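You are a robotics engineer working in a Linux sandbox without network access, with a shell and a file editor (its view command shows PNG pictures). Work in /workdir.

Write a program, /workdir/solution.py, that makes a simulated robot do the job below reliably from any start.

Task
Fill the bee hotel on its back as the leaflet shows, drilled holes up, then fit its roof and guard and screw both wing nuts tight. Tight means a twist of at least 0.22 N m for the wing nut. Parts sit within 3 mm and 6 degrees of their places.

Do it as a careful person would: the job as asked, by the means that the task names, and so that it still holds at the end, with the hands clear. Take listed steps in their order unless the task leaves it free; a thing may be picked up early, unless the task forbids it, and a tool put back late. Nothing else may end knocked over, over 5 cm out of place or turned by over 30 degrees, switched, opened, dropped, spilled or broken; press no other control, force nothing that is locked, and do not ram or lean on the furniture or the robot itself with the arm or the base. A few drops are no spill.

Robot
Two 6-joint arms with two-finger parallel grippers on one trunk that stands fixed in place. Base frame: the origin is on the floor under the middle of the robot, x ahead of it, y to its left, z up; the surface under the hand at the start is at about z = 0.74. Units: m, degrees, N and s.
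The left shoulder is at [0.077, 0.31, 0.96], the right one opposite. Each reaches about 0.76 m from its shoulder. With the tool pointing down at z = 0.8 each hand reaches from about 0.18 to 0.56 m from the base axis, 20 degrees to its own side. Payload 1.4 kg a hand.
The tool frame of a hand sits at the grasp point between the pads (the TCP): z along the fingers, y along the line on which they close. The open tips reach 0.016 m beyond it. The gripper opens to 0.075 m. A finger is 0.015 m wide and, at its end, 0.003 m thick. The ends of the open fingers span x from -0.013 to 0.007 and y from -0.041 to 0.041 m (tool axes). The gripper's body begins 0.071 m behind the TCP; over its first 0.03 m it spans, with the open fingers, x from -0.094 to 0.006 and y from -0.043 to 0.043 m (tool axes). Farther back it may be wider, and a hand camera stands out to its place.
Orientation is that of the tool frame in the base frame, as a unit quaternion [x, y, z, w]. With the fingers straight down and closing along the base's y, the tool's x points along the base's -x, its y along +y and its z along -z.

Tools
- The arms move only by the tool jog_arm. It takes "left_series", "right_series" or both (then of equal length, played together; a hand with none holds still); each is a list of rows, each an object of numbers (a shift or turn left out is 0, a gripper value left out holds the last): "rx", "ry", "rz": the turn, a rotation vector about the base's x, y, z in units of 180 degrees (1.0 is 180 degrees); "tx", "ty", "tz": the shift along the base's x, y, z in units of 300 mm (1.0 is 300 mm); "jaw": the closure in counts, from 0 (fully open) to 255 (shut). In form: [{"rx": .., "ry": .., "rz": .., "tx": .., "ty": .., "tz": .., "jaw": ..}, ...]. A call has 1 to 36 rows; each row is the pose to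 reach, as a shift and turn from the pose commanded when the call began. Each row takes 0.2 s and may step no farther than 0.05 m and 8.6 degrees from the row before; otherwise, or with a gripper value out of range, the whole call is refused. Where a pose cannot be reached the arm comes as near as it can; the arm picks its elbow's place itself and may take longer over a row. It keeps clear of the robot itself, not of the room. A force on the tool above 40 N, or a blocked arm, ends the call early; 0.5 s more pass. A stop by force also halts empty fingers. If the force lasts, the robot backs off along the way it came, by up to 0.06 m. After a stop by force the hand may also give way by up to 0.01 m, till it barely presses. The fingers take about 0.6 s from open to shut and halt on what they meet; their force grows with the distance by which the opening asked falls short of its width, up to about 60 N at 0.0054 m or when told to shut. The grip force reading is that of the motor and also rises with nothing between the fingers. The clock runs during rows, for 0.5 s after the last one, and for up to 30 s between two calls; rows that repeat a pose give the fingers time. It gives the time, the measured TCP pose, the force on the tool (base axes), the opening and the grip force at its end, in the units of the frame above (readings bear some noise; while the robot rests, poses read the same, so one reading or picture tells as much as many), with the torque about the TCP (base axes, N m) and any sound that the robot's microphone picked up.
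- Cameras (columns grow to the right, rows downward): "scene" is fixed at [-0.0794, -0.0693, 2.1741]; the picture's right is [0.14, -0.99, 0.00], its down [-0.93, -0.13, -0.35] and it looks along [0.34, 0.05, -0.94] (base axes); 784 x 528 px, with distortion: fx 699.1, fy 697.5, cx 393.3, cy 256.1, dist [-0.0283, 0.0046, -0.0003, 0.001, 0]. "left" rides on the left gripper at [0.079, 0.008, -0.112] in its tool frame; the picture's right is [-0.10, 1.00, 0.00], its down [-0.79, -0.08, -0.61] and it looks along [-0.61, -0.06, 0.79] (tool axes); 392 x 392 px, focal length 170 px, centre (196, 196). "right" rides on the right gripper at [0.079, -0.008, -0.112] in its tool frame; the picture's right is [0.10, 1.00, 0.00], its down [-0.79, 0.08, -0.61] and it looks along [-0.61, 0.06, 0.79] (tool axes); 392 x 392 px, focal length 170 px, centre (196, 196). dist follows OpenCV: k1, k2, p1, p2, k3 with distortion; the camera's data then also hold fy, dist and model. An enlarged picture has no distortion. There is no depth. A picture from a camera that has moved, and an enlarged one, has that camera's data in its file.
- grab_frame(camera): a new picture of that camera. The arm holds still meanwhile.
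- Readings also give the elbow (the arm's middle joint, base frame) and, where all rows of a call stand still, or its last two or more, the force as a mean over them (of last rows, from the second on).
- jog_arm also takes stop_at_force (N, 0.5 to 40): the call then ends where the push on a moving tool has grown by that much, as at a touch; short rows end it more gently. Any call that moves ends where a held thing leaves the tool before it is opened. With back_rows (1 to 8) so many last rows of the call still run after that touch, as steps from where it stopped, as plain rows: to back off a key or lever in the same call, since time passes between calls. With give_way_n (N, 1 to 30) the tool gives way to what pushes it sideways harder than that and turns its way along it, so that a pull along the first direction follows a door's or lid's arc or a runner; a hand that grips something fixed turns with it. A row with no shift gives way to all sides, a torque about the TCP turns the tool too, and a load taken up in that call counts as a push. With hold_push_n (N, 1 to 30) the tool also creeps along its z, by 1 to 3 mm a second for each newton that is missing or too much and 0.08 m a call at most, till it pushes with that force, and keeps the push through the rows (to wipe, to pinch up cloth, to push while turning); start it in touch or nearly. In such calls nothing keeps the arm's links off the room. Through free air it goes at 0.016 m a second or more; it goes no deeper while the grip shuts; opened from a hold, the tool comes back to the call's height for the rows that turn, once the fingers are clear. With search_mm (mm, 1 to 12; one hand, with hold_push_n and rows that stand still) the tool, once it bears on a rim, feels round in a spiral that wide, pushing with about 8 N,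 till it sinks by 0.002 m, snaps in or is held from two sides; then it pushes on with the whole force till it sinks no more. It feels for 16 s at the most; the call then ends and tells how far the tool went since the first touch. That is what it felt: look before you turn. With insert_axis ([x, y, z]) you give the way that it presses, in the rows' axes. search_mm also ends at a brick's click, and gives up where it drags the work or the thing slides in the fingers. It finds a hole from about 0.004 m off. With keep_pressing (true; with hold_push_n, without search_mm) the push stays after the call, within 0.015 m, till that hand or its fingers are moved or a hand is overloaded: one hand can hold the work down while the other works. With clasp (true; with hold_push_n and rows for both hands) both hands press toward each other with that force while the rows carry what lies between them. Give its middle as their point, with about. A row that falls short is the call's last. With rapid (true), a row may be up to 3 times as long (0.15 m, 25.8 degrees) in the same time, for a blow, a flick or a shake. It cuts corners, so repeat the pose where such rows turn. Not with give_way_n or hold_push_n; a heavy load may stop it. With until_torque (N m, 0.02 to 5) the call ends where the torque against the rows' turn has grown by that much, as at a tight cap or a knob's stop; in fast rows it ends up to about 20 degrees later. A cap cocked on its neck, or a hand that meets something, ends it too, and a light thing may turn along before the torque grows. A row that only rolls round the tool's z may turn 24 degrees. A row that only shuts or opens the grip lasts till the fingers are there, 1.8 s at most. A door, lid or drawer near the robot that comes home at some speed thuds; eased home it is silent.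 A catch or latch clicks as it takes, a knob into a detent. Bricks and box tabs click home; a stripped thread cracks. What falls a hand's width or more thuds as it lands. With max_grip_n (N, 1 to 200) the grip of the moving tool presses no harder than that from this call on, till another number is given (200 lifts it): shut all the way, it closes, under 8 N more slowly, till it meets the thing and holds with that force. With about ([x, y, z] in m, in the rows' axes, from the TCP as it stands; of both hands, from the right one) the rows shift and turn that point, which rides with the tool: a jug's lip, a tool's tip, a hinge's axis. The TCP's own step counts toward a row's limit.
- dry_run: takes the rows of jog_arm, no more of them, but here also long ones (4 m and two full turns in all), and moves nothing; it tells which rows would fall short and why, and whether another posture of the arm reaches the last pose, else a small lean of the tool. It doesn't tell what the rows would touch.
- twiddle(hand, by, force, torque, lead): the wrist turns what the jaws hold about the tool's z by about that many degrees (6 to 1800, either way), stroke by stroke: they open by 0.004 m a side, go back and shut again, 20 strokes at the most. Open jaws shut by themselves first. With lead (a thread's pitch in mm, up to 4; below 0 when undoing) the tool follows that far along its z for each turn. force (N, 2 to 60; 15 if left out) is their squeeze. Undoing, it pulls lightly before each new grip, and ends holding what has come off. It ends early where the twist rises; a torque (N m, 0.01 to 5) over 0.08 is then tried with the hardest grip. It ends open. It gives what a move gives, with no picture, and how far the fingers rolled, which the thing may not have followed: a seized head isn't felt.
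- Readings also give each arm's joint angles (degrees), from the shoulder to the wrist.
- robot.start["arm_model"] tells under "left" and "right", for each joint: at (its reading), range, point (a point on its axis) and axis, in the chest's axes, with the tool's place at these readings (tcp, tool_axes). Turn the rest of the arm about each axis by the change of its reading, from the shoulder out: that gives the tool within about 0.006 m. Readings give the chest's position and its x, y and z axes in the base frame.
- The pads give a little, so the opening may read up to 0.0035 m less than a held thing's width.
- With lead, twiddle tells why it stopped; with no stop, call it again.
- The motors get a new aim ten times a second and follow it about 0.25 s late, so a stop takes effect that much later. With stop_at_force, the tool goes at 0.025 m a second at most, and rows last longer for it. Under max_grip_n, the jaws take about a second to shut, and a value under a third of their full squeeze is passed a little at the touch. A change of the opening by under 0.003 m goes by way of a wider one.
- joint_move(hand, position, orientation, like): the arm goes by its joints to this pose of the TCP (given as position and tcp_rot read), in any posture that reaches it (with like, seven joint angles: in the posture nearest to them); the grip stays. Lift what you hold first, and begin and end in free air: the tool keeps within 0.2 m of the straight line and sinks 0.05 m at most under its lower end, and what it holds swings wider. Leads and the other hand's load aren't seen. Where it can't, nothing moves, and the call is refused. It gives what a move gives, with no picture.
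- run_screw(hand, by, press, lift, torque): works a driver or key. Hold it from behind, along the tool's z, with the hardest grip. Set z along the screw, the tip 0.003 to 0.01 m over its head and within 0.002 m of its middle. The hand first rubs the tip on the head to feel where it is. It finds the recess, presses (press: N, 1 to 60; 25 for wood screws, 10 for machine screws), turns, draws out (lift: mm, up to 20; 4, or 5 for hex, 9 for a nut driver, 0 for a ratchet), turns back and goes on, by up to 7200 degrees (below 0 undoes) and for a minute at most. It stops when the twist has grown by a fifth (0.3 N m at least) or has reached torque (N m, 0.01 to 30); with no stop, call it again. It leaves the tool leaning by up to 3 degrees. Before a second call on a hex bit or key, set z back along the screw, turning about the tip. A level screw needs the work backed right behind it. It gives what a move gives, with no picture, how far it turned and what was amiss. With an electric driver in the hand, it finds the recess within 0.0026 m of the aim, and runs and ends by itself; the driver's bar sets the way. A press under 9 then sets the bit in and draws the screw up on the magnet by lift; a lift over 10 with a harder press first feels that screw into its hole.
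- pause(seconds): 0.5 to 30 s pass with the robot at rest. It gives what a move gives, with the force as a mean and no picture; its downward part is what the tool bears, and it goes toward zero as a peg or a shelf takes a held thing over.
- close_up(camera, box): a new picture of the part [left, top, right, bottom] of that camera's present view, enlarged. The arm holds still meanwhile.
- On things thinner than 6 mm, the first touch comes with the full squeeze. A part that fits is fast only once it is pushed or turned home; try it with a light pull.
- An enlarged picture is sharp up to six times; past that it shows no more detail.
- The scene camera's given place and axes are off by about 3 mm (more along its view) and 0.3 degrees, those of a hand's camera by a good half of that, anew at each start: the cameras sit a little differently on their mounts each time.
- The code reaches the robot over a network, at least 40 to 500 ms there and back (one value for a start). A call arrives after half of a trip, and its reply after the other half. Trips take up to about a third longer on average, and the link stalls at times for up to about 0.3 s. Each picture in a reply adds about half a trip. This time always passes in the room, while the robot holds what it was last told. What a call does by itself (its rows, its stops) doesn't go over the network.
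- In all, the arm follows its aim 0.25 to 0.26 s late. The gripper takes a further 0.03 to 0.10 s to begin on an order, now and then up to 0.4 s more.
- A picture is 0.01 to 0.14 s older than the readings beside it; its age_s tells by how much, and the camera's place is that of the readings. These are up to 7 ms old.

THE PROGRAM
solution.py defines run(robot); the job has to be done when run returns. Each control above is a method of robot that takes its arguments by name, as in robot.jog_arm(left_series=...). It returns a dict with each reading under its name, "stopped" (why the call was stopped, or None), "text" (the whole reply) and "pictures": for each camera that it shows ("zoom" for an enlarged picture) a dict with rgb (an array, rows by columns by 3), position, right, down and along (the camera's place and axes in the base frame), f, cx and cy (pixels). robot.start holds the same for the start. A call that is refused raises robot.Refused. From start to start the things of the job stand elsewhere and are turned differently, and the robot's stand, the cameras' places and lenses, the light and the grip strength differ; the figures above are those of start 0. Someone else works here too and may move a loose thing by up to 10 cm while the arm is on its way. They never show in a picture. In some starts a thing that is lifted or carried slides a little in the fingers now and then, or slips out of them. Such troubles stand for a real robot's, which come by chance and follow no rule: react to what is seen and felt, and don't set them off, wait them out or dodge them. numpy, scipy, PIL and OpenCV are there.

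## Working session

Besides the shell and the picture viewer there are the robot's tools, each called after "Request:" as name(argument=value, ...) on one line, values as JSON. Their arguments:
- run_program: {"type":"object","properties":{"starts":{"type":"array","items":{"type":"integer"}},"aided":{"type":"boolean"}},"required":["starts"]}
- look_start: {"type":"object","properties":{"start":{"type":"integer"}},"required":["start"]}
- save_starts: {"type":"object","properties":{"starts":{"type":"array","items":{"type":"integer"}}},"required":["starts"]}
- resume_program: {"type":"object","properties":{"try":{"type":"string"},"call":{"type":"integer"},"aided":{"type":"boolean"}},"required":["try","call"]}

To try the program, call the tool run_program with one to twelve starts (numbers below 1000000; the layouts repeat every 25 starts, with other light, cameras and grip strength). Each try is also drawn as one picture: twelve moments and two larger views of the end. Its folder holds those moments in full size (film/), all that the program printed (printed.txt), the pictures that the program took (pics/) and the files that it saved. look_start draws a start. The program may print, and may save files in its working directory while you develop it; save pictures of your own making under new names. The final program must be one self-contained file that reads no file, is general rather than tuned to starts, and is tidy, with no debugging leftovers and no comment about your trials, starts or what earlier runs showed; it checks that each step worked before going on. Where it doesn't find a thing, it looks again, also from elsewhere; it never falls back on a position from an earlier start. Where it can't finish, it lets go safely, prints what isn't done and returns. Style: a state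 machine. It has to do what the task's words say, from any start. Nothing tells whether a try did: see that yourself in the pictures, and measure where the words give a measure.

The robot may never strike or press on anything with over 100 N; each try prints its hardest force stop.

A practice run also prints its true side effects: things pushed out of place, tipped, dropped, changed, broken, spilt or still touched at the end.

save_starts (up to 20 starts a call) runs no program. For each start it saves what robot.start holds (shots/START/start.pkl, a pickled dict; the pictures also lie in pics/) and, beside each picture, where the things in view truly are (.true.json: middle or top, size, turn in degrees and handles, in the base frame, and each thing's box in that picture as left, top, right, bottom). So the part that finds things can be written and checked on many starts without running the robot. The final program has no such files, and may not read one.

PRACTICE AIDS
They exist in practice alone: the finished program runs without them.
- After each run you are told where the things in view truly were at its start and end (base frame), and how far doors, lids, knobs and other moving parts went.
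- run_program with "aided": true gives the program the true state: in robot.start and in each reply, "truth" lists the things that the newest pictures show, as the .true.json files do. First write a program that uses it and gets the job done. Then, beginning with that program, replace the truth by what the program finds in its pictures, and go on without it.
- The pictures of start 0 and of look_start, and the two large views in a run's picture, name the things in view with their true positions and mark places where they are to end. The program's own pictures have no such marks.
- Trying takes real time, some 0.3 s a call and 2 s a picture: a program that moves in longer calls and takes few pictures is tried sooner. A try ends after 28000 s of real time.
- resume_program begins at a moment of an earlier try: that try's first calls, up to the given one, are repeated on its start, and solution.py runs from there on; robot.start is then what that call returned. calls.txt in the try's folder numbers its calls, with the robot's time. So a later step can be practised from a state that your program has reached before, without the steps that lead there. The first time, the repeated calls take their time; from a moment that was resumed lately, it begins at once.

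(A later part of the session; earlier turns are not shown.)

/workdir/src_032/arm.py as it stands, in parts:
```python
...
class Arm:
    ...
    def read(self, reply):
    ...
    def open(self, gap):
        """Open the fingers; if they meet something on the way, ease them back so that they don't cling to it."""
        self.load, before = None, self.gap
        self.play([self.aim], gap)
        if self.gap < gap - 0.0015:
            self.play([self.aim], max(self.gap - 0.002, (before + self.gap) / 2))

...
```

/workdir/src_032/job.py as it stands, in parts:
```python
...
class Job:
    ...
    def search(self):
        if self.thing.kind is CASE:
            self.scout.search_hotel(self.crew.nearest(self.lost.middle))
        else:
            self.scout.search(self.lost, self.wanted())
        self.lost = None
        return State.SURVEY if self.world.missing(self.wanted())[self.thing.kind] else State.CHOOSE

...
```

```bash
cd /workdir; cat > exp/t64.py <<'E'
import re,glob,sys
for run in sorted(glob.glob('runs/03[012]_start*/log.txt')):
    L=open(run).read().split('\n')
    for i,l in enumerate(L):
        if l.startswith('    grasp'):
            p=[x for x in L[:i] if x.startswith('    plan')]
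            if not p: continue
            p=p[-1]; m=re.search(r'plan (\w) (\D+) \(.*(r\S+) lean (\d+) skew (\d+)',p)
            if m and int(m[5])>0:
                ld=next((re.search(r'(both|load) (q\S+ \[.*?\])',x)[2] for x in L[i:i+6] if re.search(r'(both|load) q',x)),'-')
                print(run[5:-8],m[2],m[3],'lean',m[4],'skew',m[5],l.split()[1],re.search(r'gap \S+',l)[0],re.sub(r'\s+',' ',ld))
E
python exp/t64.py | sort -k2,3 -s
```

```text
031_start16 bamboo cane r0.61 lean 31 skew 7 408 gap 16.1 q0.75 [-2.6 -1.4 -1.7 0.2 -0.7 -0.1]
031_start18 bamboo cane r0.53 lean 7 skew 7 349 gap 16.6 q0.90 [ 1.7 -1.2 -2.1 0.2 -0.3 0. ]
031_start18 bamboo cane r0.57 lean 9 skew 7 380 gap 16.1 q0.84 [ 1.4 1.6 -0.2 0.1 2.1 -0. ]
032_start102 bamboo cane r0.54 lean 9 skew 7 451 gap 16.7 q0.79 [-1.2 -0.3 1.5 0.7 -0.2 0.1]
032_start104 bamboo cane r0.51 lean 6 skew 7 381 gap 15.7 q0.82 [ 1.1 0.2 -3.3 -0.4 -0.2 0. ]
032_start45 bamboo cane r0.39 lean 40 skew 7 355 gap 15.5 q0.90 [-1.1 -0.7 -2.1 -0. -2. -0. ]
031_start16 birch log r0.57 lean 12 skew 14 669 gap 10.3 -
032_start101 birch log r0.61 lean 20 skew 14 665 gap 50.4 q0.70 [-0.2 3.5 0. -4. -0.7 -1. ]
031_start17 drilled block r0.57 lean 24 skew 14 644 gap 28.1 q0.80 [ 3.8 3.2 4.9 -3.8 0.1 0.7]
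031_start19 drilled block r0.59 lean 26 skew 7 603 gap 28.4 q0.87 [ 0.4 1.1 -0.7 -2.2 0.3 0.5]
032_start101 drilled block r0.36 lean 40 skew 7 615 gap 50.4 q0.84 [ 1.2 -0.4 -0.8 0.5 0. 0.8]
032_start102 drilled block r0.58 lean 14 skew 14 631 gap 29.0 q0.64 [-0.4 1.9 2.7 -1.3 0.7 0.6]
032_start102 drilled block r0.61 lean 33 skew 14 682 gap 28.5 q0.78 [ 0.4 4.3 0.9 -4. 0. 1.1]
032_start105 drilled block r0.42 lean 25 skew 7 714 gap 50.3 q0.94 [-0.4 -0.3 0.5 -0.3 -4.9 0.7]
032_start38 drilled block r0.70 lean 67 skew 21 654 gap 28.8 q0.23 [ 0.7 -0.8 0.2 0. -0.1 -0.1]
031_start12 long divider r0.55 lean 17 skew 14 153 gap 7.9 q0.86 [ 0.9 -0.1 -1.2 0.2 1.1 -0.1]
031_start13 long divider r0.55 lean 7 skew 7 191 gap 6.9 q0.85 [ 0.1 -0.5 -0. -0.4 -0.2 -0. ]
031_start14 long divider r0.55 lean 17 skew 14 170 gap 7.1 q0.88 [ 2.6 -0.4 1. -0.2 2.5 0.1]
031_start17 long divider r0.60 lean 23 skew 21 194 gap 7.2 q0.87 [ 8.7 -0.5 2.5 0.1 9.2 -0. ]
031_start20 long divider r0.55 lean 20 skew 7 635 gap 0.0 -
031_start20 long divider r0.56 lean 20 skew 7 649 gap 0.0 -
031_start20 long divider r0.57 lean 21 skew 7 674 gap 0.0 -
031_start21 long divider r0.55 lean 12 skew 7 190 gap 6.9 q0.87 [ 2.1 -0.6 -1.2 0.2 0.9 0.1]
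032_start100 long divider r0.54 lean 17 skew 14 177 gap 7.7 q0.86 [-0.5 -0.1 -2.6 -0.3 -0.2 -0.2]
032_start102 long divider r0.55 lean 12 skew 7 170 gap 7.0 q0.90 [ 9.3 0.7 -3.5 0.4 8.3 0.2]
032_start103 long divider r0.55 lean 17 skew 14 172 gap 7.8 q0.85 [-0.1 -0.3 -2.3 -0.1 0.4 -0.1]
032_start104 long divider r0.55 lean 14 skew 14 159 gap 7.7 q0.85 [ 1. 0.1 -0.8 0.2 0.7 0.2]
032_start105 long divider r0.55 lean 6 skew 7 153 gap 7.1 q0.81 [-0.8 -1.3 -0.6 -0.5 0.1 -0. ]
032_start108 long divider r0.60 lean 21 skew 21 189 gap 0.8 -
032_start38 long divider r0.55 lean 7 skew 7 170 gap 7.0 q0.75 [ 0.5 -0.5 -0.7 -0.7 -0. 0.2]
032_start42 long divider r0.59 lean 23 skew 21 190 gap 7.0 q0.87 [ 0.4 0.9 -3.9 0. -0.7 0.2]
031_start18 nesting tube r0.57 lean 16 skew 7 471 gap 21.3 q0.80 [ 0.2 -0.5 -0.5 0.2 -2.6 0.1]
032_start105 nesting tube r0.64 lean 26 skew 21 522 gap 21.6 q0.80 [ 0.9 -3.5 2.3 2.3 0.3 0.6]
032_start107 nesting tube r0.62 lean 24 skew 14 455 gap 22.3 q0.79 [-1.1 -1. -0.1 -0.2 -1.1 -0.1]
032_start38 nesting tube r0.62 lean 21 skew 14 590 gap 22.3 q0.62 [-1.1 0.7 2. -1.4 -2.6 -0.4]
031_start16 roof r0.51 lean 12 skew 7 724 gap 9.2 -
032_start101 roof r0.53 lean 8 skew 7 710 gap 9.1 q0.83 [ 0.4 0.3 0.6 0.2 -0.8 -0.2]
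031_start16 roof r0.55 lean 16 skew 14 748 gap 9.3 q0.94 [-4.7 0.8 -2.2 0.3 -3.5 -0.1]
031_start21 roof r0.56 lean 11 skew 7 689 gap 9.5 q0.85 [ 4.7 1.7 -3.2 -0.1 2.9 -0.1]
032_start103 roof r0.56 lean 24 skew 14 647 gap 9.3 -
031_start12 roof r0.60 lean 27 skew 7 663 gap 9.4 q0.74 [ 2.2 1.5 -4.8 -0.5 0. -0.1]
031_start12 short divider r0.49 lean 13 skew 7 201 gap 7.2 q0.89 [ 1.9 -0. -1.5 -0.2 0.7 -0.2]
031_start17 short divider r0.54 lean 17 skew 14 232 gap 7.4 q0.82 [-4.7 -0.5 1.9 -0.5 -4.9 -0.1]
032_start104 short divider r0.50 lean 12 skew 7 195 gap 7.4 q0.90 [ 2.2 0.3 -1.3 -0.4 0.9 0.1]
032_start42 short divider r0.54 lean 17 skew 14 225 gap 7.0 q0.82 [ 0.3 1. -0.5 -0.6 0.4 0.2]
```

```bash
cd /workdir; for s in 38 42 45 101 102 103 105 107; do echo "== $s"; awk '/^[A-Z]+ .*#15$/{on=1} /^[A-Z]+ .*#16$/{on=0} on' runs/032_start$s/log.txt | grep -E "lower|plan|both|load" | sed -e 's/  */ /g' | awk '/ plan /{p=$0} /both|load/{b=$0} /lower/{print substr(p,1,110); sub(/.*(both|load)/,"",b); print "    " b; print "   " $0}' | cut -c1-330; done
```

```text
== 38
 plan r roof (0.367 -0.553 0.783) yaw -180 tilt 1 r0.40 lean 10 skew 0 gap 31 -> place lean 10 cost 1.8 0.1s
     q0.84 [ 0.4 -0. -0.6 -0. 0.4 0.1] foot [-0.9 -0.1 76.2]
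    lower 806 goal -0 ok (0.6 -0.8 56) (0.2 -0.6 52) w(2.9 -0.2 52) (2.3 -0.2 52) w(1.4 -0.7 52) (1.6 -0.9 52) w(-0.1 -0.9 48) (0.1 -0.6 42) (-0.3 -0.5 24) (-0.2 -0.7 2) (-0.6 -0.4 -1)
== 42
 plan r roof (0.681 -0.394 0.786) yaw 174 tilt 1 r0.63 lean 30 skew 0 gap 31 -> place lean 30 cost 7.4 0.0s
     q0.78 [ 0.1 0.1 -0.2 -0.1 0.1 0. ] foot [-1.3 1.4 79.4]
    lower 687 goal -0 STUCK (-1.1 -0.9 65) w(-0.1 -2.3 65) (-1.3 -1.5 65) w(3.3 -0.8 56) (1.1 -0.3 56) (-1.1 0.4 53) w(1.6 1.2 53) (0.6 0.9 53) w(1.5 0.1 53) (0.6 -0.3 53) w(2.9 0.0 53) (0.7 -0.7 53) w(1.9 0.2 53) (0.5 -0.1 53) (0.7 0.3 74)
 plan r roof (0.681 -0.394 0.786) yaw 174 tilt 1 r0.63 lean 30 skew 0 gap 31 -> place lean 30 cost 7.4 0.0s
     q0.77 [ 0.2 -0.1 -0.3 0.1 0.3 0. ] foot [-0.6 -0.4 76.1]
    lower 706 goal 0 ok (-2.2 -0.2 60) (-2.1 -0.0 48) (-2.0 -0.0 26) (-1.5 0.0 3) (-1.8 0.5 1)
== 45
 plan r roof (0.628 -0.278 0.783) yaw -140 tilt 9 r0.57 lean 22 skew 0 gap 31 -> place lean 30 cost 6.2 0.0s
     q0.83 [ 0.3 0. -0.6 -0.1 0.2 0.1] foot [ 0.1 -0.5 77.1]
    lower 689 goal 0 STUCK (-0.4 -0.4 57) (-1.2 -0.5 53) w(3.6 -1.3 53) (2.2 -1.8 52) w(1.4 -0.6 53) (1.4 -0.3 53) w(2.6 0.9 53) (1.8 0.9 52) w(2.2 0.2 53) (1.2 -0.1 53) (0.2 1.5 75)
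 plan r roof (0.628 -0.278 0.783) yaw -140 tilt 9 r0.57 lean 22 skew 0 gap 31 -> place lean 30 cost 6.2 0.0s
     q0.84 [ 0.2 -0. -0.4 -0. 0.2 0.2] foot [-0.3 -0.1 76. ]
    lower 714 goal 0 STUCK (-0.6 -0.8 64) w(4.4 -1.5 58) (1.3 0.7 57) (-0.0 1.7 53) w(1.7 -0.9 53) (0.1 -1.8 52) w(2.2 -0.9 54) (2.1 -0.6 53) w(2.2 -0.9 53) (1.6 -0.9 52) w(0.9 -1.4 52) (0.8 -1.1 52) (-0.7 1.3 76)
 plan r roof (0.628 -0.278 0.783) yaw -140 tilt 9 r0.57 lean 22 skew 0 gap 31 -> place lean 30 cost 6.2 0.0s
     q0.84 [ 0. 0.1 -0.1 -0.1 0.1 0.1] foot [-0.2 -0.2 76. ]
    lower 737 goal -0 STUCK (-0.6 -0.2 60) (-2.2 0.1 53) w(0.7 -1.3 53) (0.3 -0.9 53) w(0.2 -1.7 53) (0.0 -1.7 52) w(2.2 -0.7 53) (1.6 -0.7 53) w(0.4 -0.6 53) (0.1 0.2 53) (-1.3 1.2 74)
 plan r roof (0.628 -0.278 0.783) yaw -140 tilt 9 r0.57 lean 22 skew 0 gap 31 -> place lean 30 cost 6.2 0.0s
     q0.84 [ 0.1 0.1 -0.3 -0.1 0.2 0.2] foot [ 0. 0.1 74.1]
    lower 759 goal 0 ok (0.8 -0.7 57) (-0.5 0.6 52) w(2.7 -0.9 53) (1.5 -1.5 52) w(1.8 -1.4 53) (1.6 -0.9 52) w(0.2 -0.5 49) (0.4 -0.3 45) (-0.6 -0.9 24) (-0.9 -0.7 1) (-1.8 0.2 -1)
== 101
 plan r roof (0.594 -0.326 0.786) yaw 154 tilt 5 r0.53 lean 8 skew 7 gap 31 -> place lean 10 cost 4.2 0.0s
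     q0.72 [ 0.4 0.2 -0.4 -0.1 0.2 0.1] foot [ 1. -2. 78.6]
    lower 727 goal 0 ok (-1.0 0.4 62) (-1.4 0.4 45) (-0.4 -0.0 23) (-2.0 0.6 2) (-1.9 0.6 -2)
== 102
 plan r roof (0.535 -0.432 0.783) yaw 165 tilt 8 r0.49 lean 13 skew 0 gap 31 -> place lean 20 cost 3.3 0.0s
     q0.88 [ 0.6 0. -1.1 -0.1 0.4 0.2] foot [ 0.4 -0.1 75.6]
    lower 770 goal -0 ok (0.7 -0.2 59) (-0.6 0.1 48) (0.1 -0.4 24) (-1.1 0.3 2) (-0.4 0.1 -0)
== 103
 plan r roof (0.613 -0.411 0.785) yaw 173 tilt 1 r0.56 lean 24 skew 14 gap 31 -> place lean 20 cost 9.3 0.0s
     q0.86 [ 0.2 0.4 -0.1 -0.2 0.1 -0.2] foot [-2.6 -0.1 76.4]
    lower 841 goal 0 ok (-1.6 -0.6 65) w(-1.4 3.6 61) (0.3 0.2 58) (0.1 0.3 52) w(2.1 1.3 53) (1.5 0.9 53) w(1.1 0.0 53) (0.4 0.1 52) w(-1.3 1.7 49) (-0.9 0.7 44) (-1.0 0.8 23) (-0.6 -0.3 1) (-0.5 -0.4 -1)
== 105
 plan r roof (0.653 -0.333 0.784) yaw -39 tilt 6 r0.59 lean 24 skew 0 gap 31 -> place lean 30 cost 7.3 0.0s
     q0.89 [ 0. -0.1 -0.3 0. 0.5 -0. ] foot [ 0.8 -0.7 76.3]
    lower 820 goal 0 STUCK (7.2 -1.7 66) w(-7.2 1.2 58) (-0.4 0.4 59) (0.3 0.2 54) w(-2.4 1.7 54) (-2.0 1.2 54) w(-3.0 1.2 54) (-2.3 0.4 54) w(-3.4 1.1 54) (-2.8 1.8 54) w(-2.5 1.5 54) (-2.3 1.4 54) (1.3 -0.8 78)
 plan r roof (0.653 -0.333 0.784) yaw -39 tilt 6 r0.59 lean 24 skew 0 gap 31 -> place lean 30 cost 7.3 0.0s
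     q0.89 [ 0.1 0.1 -0.3 -0.1 0.5 -0. ] foot [-0.5 0.2 75.8]
    lower 848 goal -0 STUCK (3.9 -1.3 66) w(-7.5 0.7 60) (0.4 -0.4 60) (0.2 -0.4 54) w(-2.5 1.9 54) (-1.9 1.6 54) w(-3.8 4.1 54) (-2.7 2.8 54) w(-4.6 1.6 54) (-3.8 1.6 54) w(-2.9 1.2 54) (-2.0 1.1 54) (0.4 0.8 76)
 plan r roof (0.653 -0.333 0.784) yaw -39 tilt 6 r0.59 lean 24 skew 0 gap 31 -> place lean 30 cost 7.3 0.0s
     q0.89 [-0.2 0.1 0.1 -0.2 0.1 0.1] foot [ 0.9 -0.3 75.5]
    lower 874 goal 0 STUCK (-0.9 0.4 58) (0.4 0.2 54) w(-3.5 2.0 54) (-3.2 1.5 54) w(-2.5 2.8 55) (-1.8 2.1 54) w(-3.7 2.1 54) (-2.9 2.1 54) w(-4.5 2.1 54) (-4.1 2.2 54) (0.3 0.3 78)
 plan r roof (0.653 -0.333 0.784) yaw -39 tilt 6 r0.59 lean 24 skew 0 gap 31 -> place lean 30 cost 7.3 0.0s
     q0.89 [ 0.1 0.3 -0. -0.3 0.4 0.1] foot [-0.4 0.2 76.2]
    lower 900 goal -0 STUCK (-0.1 0.4 56) (-0.0 0.5 54) w(-3.0 2.5 54) (-2.7 2.1 54) w(-3.1 4.7 54) (-2.7 3.4 54) w(-3.1 0.7 54) (-2.6 0.5 54) w(-3.4 2.8 54) (-2.2 2.3 54) (0.2 1.2 77)
 plan r roof (0.343 -0.528 0.783) yaw -30 tilt 1 r0.36 lean 1 skew 0 gap 31 -> place lean 1 cost 1.9 0.0s
     q0.87 [-0. 0.3 0.1 -0.3 0.2 0.1] foot [-0.1 0.5 75.5]
    lower 949 goal 0 ok (-1.0 0.6 63) w(-2.8 1.6 59) (-1.1 1.1 57) (-0.9 0.5 52) w(-0.8 -0.8 52) (-0.6 -0.6 52) w(0.5 1.9 52) (0.0 0.7 52) w(-1.1 2.1 52) (-0.4 1.6 52) w(0.0 1.5 48) (0.7 1.1 43) (1.0 0.8 23) (0.8 0.6 1) (1.1 0.6 -1)
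== 107
 plan r roof (0.576 -0.446 0.785) yaw 180 tilt 1 r0.54 lean 10 skew 0 gap 31 -> place lean 10 cost 2.5 0.0s
     q0.83 [ 0.3 0.1 -0.5 -0.1 1. 0.2] foot [ 0.2 1. 77.4]
    lower 658 goal -0 ok (1.0 -0.3 65) w(3.3 0.2 54) (3.6 0.4 54) (2.9 0.5 52) w(1.2 0.2 53) (1.3 0.0 52) w(1.5 -0.0 53) (1.6 0.0 52) w(1.8 0.7 52) (1.5 0.9 52) w(2.8 0.4 43) (2.1 0.7 43) (2.3 0.5 22) (2.4 0.4 -1) (2.5 0.4 -1)
```

```bash
cd /workdir; wc -l src/*
```

```text
      0 src/__pycache__
    254 src/arm.py
     56 src/calib.py
     88 src/cam.py
    235 src/find.py
    115 src/fit.py
    140 src/geom.py
    204 src/handle.py
     15 src/head.txt
    235 src/job.py
     62 src/kin.py
    121 src/kinds.py
     89 src/plan.py
    284 src/planner.py
    349 src/scout.py
    131 src/shape.py
    201 src/things.py
    175 src/world.py
   2754 total
## Context 8 (from 20:05): memory cut, specks fallback, exp/build.py -> final.py (copy to solution.py for validation), exp/sv.py = recorded surveys (dataset(name)), t34 = detection test
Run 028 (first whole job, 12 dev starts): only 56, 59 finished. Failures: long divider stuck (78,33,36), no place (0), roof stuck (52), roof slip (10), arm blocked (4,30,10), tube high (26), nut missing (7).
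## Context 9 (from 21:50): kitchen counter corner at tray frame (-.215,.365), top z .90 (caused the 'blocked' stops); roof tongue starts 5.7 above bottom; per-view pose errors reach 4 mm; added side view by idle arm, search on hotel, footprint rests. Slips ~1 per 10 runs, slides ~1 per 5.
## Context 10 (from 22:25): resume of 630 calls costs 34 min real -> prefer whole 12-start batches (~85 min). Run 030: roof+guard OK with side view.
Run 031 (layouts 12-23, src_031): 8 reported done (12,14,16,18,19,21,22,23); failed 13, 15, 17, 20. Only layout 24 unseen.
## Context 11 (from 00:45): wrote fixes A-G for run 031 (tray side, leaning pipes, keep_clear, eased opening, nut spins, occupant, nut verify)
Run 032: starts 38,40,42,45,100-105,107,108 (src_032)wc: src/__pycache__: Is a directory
```

```bash
cd /workdir; cat src/handle.py
```

```text
from scout import *

SHAKE_ROOM, STEP, PAST, PRESS = 0.012, 0.022, 0.004, 0.007
SEARCH_BEARING, SEARCHES = 1.3, ((0.005, 1, 11), (0.007, 8, 1), (0.0075, 1, 11), (0.01, 1, -11))
LIGHT_GRIP = 5
NUT_GRIP, NUT_GAP, NUT_HOVER = 0.019, 0.046, 0.038
PITCH, THREAD, ON_STUD = 0.001, 0.006, 0.012
SEAT_TWIST, FINAL_TWIST, TIGHT = 0.15, 0.7, 0.42


class Handler:
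    """The moves by which things are picked up, fitted, set down and screwed."""

    def __init__(self, crew, scout):
        self.crew, self.world, self.scout = crew, crew.world, scout

    def hover(self, arm, T, thing, gap):
        """A pose above the grip at T from which the open fingers can slide onto the thing."""
        spheres = arm.spheres(gap)
        lift = thing.corners[:, 2].max() + SHAKE_ROOM - lowest(T, spheres[spheres[:, 2] > 0])
        ways = [(share, (1 - share) * way_out(T) - share * T[:3, 2]) for share in (0, 0.4, 0.8)]
        options = [(share + 60 * abs(more), shifted(T, way / way[2] * (lift + more)))
                   for share, way in ways for more in (0, 0.01, 0.02, -0.008)]
        poses = np.array([hand for _, hand in options])
        costs = self.world.crowding(poses, spheres, self.world.without(), thing)[0] + [cost for cost, _ in options]
        costs += np.where(joint_margin(arm.joints(poses)) > 1.5, 0.3 * stretch(arm.joints(poses)), np.inf)
        if not np.isfinite(costs).any():
            raise Setback(f"the {thing.kind.name} can't be approached")
        return poses[np.argmin(costs)]

    def approach(self, transfer):
        """Bring the open fingers around the thing; False if it is no longer there."""
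        arm, thing = transfer.arm, transfer.thing
        for _ in range(3):
            planned = transfer.T
            above = self.hover(arm, planned, thing, transfer.gap)
            if norm(difference(above, arm.T)) > 0.05 or arm is not self.crew.active or abs(arm.gap - transfer.gap) > 0.002:
                self.crew.go(arm, arm.joints(above), gap=transfer.gap)
            arm.settle(above, 0.003)
            if not self.scout.glance(arm, thing):
                return False
            if norm((transfer.T - planned)[:3, 3]) < 0.004:
                break
        arm.glide(transfer.T @ inv(planned) @ above, transfer.T, 0.045)
        return True

    def grasp(self, transfer):
        """Shut the fingers and lift the thing clear of its pegs. A skewed pinch is light until the thing is free to turn."""
        arm, thing, grip = transfer.arm, transfer.thing, transfer.grip
        skewed = not np.allclose(transfer.hand, grip.T)
        arm.shut(LIGHT_GRIP + 6 * thing.kind.weight if skewed else thing.kind.squeeze)
        if not -0.0045 < arm.gap - grip.width < (0.016 if skewed else 0.003):
            raise Setback(f"the fingers missed the {thing.kind.name}")
        miss = difference(inv(arm.T) @ thing.T @ transfer.frame, inv(transfer.hand))
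        spin = turn(Y, math.degrees(miss[4]))
        point = apply(inv(arm.T) @ thing.T @ transfer.frame, transfer.hand[:3, 3]) * (1, 0, 1)
        self.world.take(thing)
        arm.take(Load(thing, pose(spin, point) @ inv(grip.T), grip.width))
        arm.glide(arm.T, shifted(arm.T, 0.028 * Z), 0.03 if skewed else 0.05, rest=False)
        if skewed:
            arm.shut(thing.kind.squeeze)

    def let_go(self, arm, gap, lift, seat=None):
        """Hand the weight over, open without springing aside, and draw the fingers off."""
        thing, arm.load.weight = arm.load.thing, 0.0
        arm.push(0)
        if seat is None:
            self.world.put(thing, arm.held()[0].T)
        else:
            self.world.fit(thing, seat)
        self.withdraw(arm, gap, lift)

    @staticmethod
    def withdraw(arm, gap, lift=NUT_HOVER):
        arm.open(gap)
        arm.glide(arm.T, shifted(arm.T, lift * way_out(arm.T)), 0.05, rest=False)

    def lower(self, arm, place, line, top, goal):
        """Lower the load along a line of tool poses, feeling for the way in where it catches; False if it stays stuck."""
        def height():
            return goal + (arm.T - line(goal))[2, 3]

        level, searches, stuck = top, 0, top
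        bottom = goal - PAST * (len(place.releases) == 1)
        while level > goal + 0.0005:
            mark = max([bottom, level - STEP] + [catch - PRESS for catch in place.catches if catch - PRESS < level - 0.001])
            arm.glide(line(min(level, height())), line(mark), 0.025, rest=False)
            caught = [catch for catch in place.catches if mark < catch and abs(height() - catch) < 0.003]
            searches *= height() > stuck - 0.0045
            if not caught and height() < max(mark + PRESS, goal + 0.003):
                level = mark
            elif searches and height() < min(goal + 0.012, place.catches[-1] - 0.005):
                break
            elif searches < len(SEARCHES):
                level = stuck = height()
                arm.wiggle(line(level), SEARCH_BEARING, *SEARCHES[searches])
                searches += 1
            else:
                arm.push(0)
                arm.glide(arm.T, line(top), 0.03, rest=False)
                return False
        return True

    def insert(self, arm, release):
        """Steer the load over its place by sight and lower it; False if it or the case has moved and a new plan is due."""
        place, load, case = release.place, arm.load, self.world.one(CASE)
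        top = place.entry + LOOK_HEIGHT
        goal = apply(inv(case.T) @ release.T, load.thing.shape.middle)[2] - apply(place.T, load.thing.shape.middle)[2]
        seat = shifted(inv(case.T) @ release.T, -goal * Z)

        def line(height):
            return case.T @ shifted(seat, height * Z) @ inv(load.T)

        planned = line(top)
        high = max(height for height in top + vec(0, 0.01, 0.02) if height == top or joint_margin(arm.joints(line(height))) > 2)
        self.crew.go(arm, arm.joints(line(high)), STILL)
        foot = load.thing.shape.corners[load.thing.shape.corners[:, 2] < 0.005]
        for attempt in range(3):
            if not self.scout.see_hotel(arm):
                self.scout.search_hotel(arm)
                return False
            if not attempt or self.scout.see_load(arm):
                self.scout.see_load(arm, self.scout.side_views(arm))
            change = difference(line(top), planned)
            if norm(change[:3]) > 0.015 or norm(change[3:]) > 0.07:
                return False
            error = np.linalg.norm((apply(arm.T @ load.T, foot) - apply(case.T @ seat, foot))[:, :2], axis=1).max()
            if attempt and error < 0.8 * place.play or attempt == 2:
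                break
            arm.settle(line(top), 0.01, 1)
        if not self.lower(arm, place, line, top, goal):
            load.misfits += 1
            raise Setback(f"the {place.kind.name} did not go in")
        self.let_go(arm, release.gap, min(0.045, top - goal + 0.02), seat)
        return True

    def set_down(self, arm, release):
        """Set the load down on the table; False if it has moved in the fingers and a new plan is due."""
        load, planned = arm.load, release.T @ inv(arm.load.T)
        self.crew.go(arm, arm.joints(shifted(planned, (HOVER - 0.005) * Z)))
        arm.settle(shifted(planned, (HOVER - 0.01) * Z), 0.004)
        self.scout.see_load(arm)
        goal = release.T @ inv(load.T)
        if norm(difference(goal, planned)[3:]) > 0.12 or joint_margin(arm.joints(goal)) < 1:
            return False
        arm.glide(shifted(goal, (HOVER - 0.01) * Z), shifted(goal, -PAST * Z), 0.025)
        self.let_go(arm, release.gap, HOVER - 0.005)
        self.world.move(load.thing, shifted(release.T, (load.thing.T - release.T)[:3, 3] * (1, 1, 0)))
        return True

    def tighten(self, arm):
        """Press the hotel down and twist with the wrist; True once the nut holds against it, False if it turns on."""
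        clockwise = MIRROR[arm.side]
        arm.shut(60)
        arm.push(8)
        for count in range(25):
            arm.push(15, FINAL_TWIST)
            twist = clockwise * (arm.aim - arm.sag - arm.q)[5] * STIFFNESS[5]
            if twist > TIGHT or clockwise * arm.q[5] > 100 or count > 5 and twist < SEAT_TWIST:
                break
        arm.push(8)
        arm.push(0)
        return twist > TIGHT

    def screw(self, nut):
        """Run a nut down its stud by half turns, then tighten it; False if it isn't on the stud."""
        arm = min(self.crew.arms, key=lambda arm: norm((nut.middle - ARM_BASE[arm.side])[:2]))

        def hand(roll, height):
            return pose(tool_axes(heading(nut.middle - ARM_BASE[arm.side]), 0, -roll), nut.T[:3, 3] + (NUT_GRIP + height) * Z)

        def rolled(start, end, height, step):
            return arm.led([hand(roll, height) for roll in np.linspace(start, end, math.ceil(abs(end - start) / step) + 1)])

        self.crew.go(arm, arm.joints(hand(0, NUT_HOVER)), STILL // 2, NUT_GAP)
        seen = self.scout.check_seat(arm, nut, ON_STUD)
        if seen is None:
            return False
        height = float(np.clip((seen.T - nut.T)[2, 3], 0, ON_STUD))
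        roll = wrap(heading(nut.middle - ARM_BASE[arm.side]) - heading(seen.T[:, 0]) + 12, 180) - 12
        if norm(difference(hand(0, NUT_HOVER), arm.T)) > 0.05:
            self.crew.go(arm, arm.joints(hand(roll, NUT_HOVER)))
        arm.settle(hand(roll, NUT_HOVER), 0.002)
        if not self.scout.see_hotel(arm):
            raise Setback("the case has been moved")
        arm.glide(hand(roll, NUT_HOVER), hand(roll, height), 0.04)
        height = min(height, THREAD)
        for _ in range(22):
            arm.shut(NUT.squeeze)
            if abs(arm.gap - 0.0135) > 0.003:
                self.withdraw(arm, NUT_GAP)
                return False
            end = 90
            if not arm.play(rolled(roll, end, height - 0.003, 7.5), until_torque=SEAT_TWIST):
                if self.tighten(arm):
                    self.withdraw(arm, 0.03)
                    return True
                end = wrap(heading(nut.middle - ARM_BASE[arm.side]) - heading(-arm.T[:, 0]))
            height, roll = max(height - PITCH * (end - roll) / 360, 0), end - 180 if end > 75 else end
            arm.open(NUT_GAP)
            if roll != end:
                arm.play(rolled(end, roll, height + 0.001, 20), rapid=True)
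                arm.play([arm.aim] * 2)
        raise Setback("the wing nut does not get tight")
```

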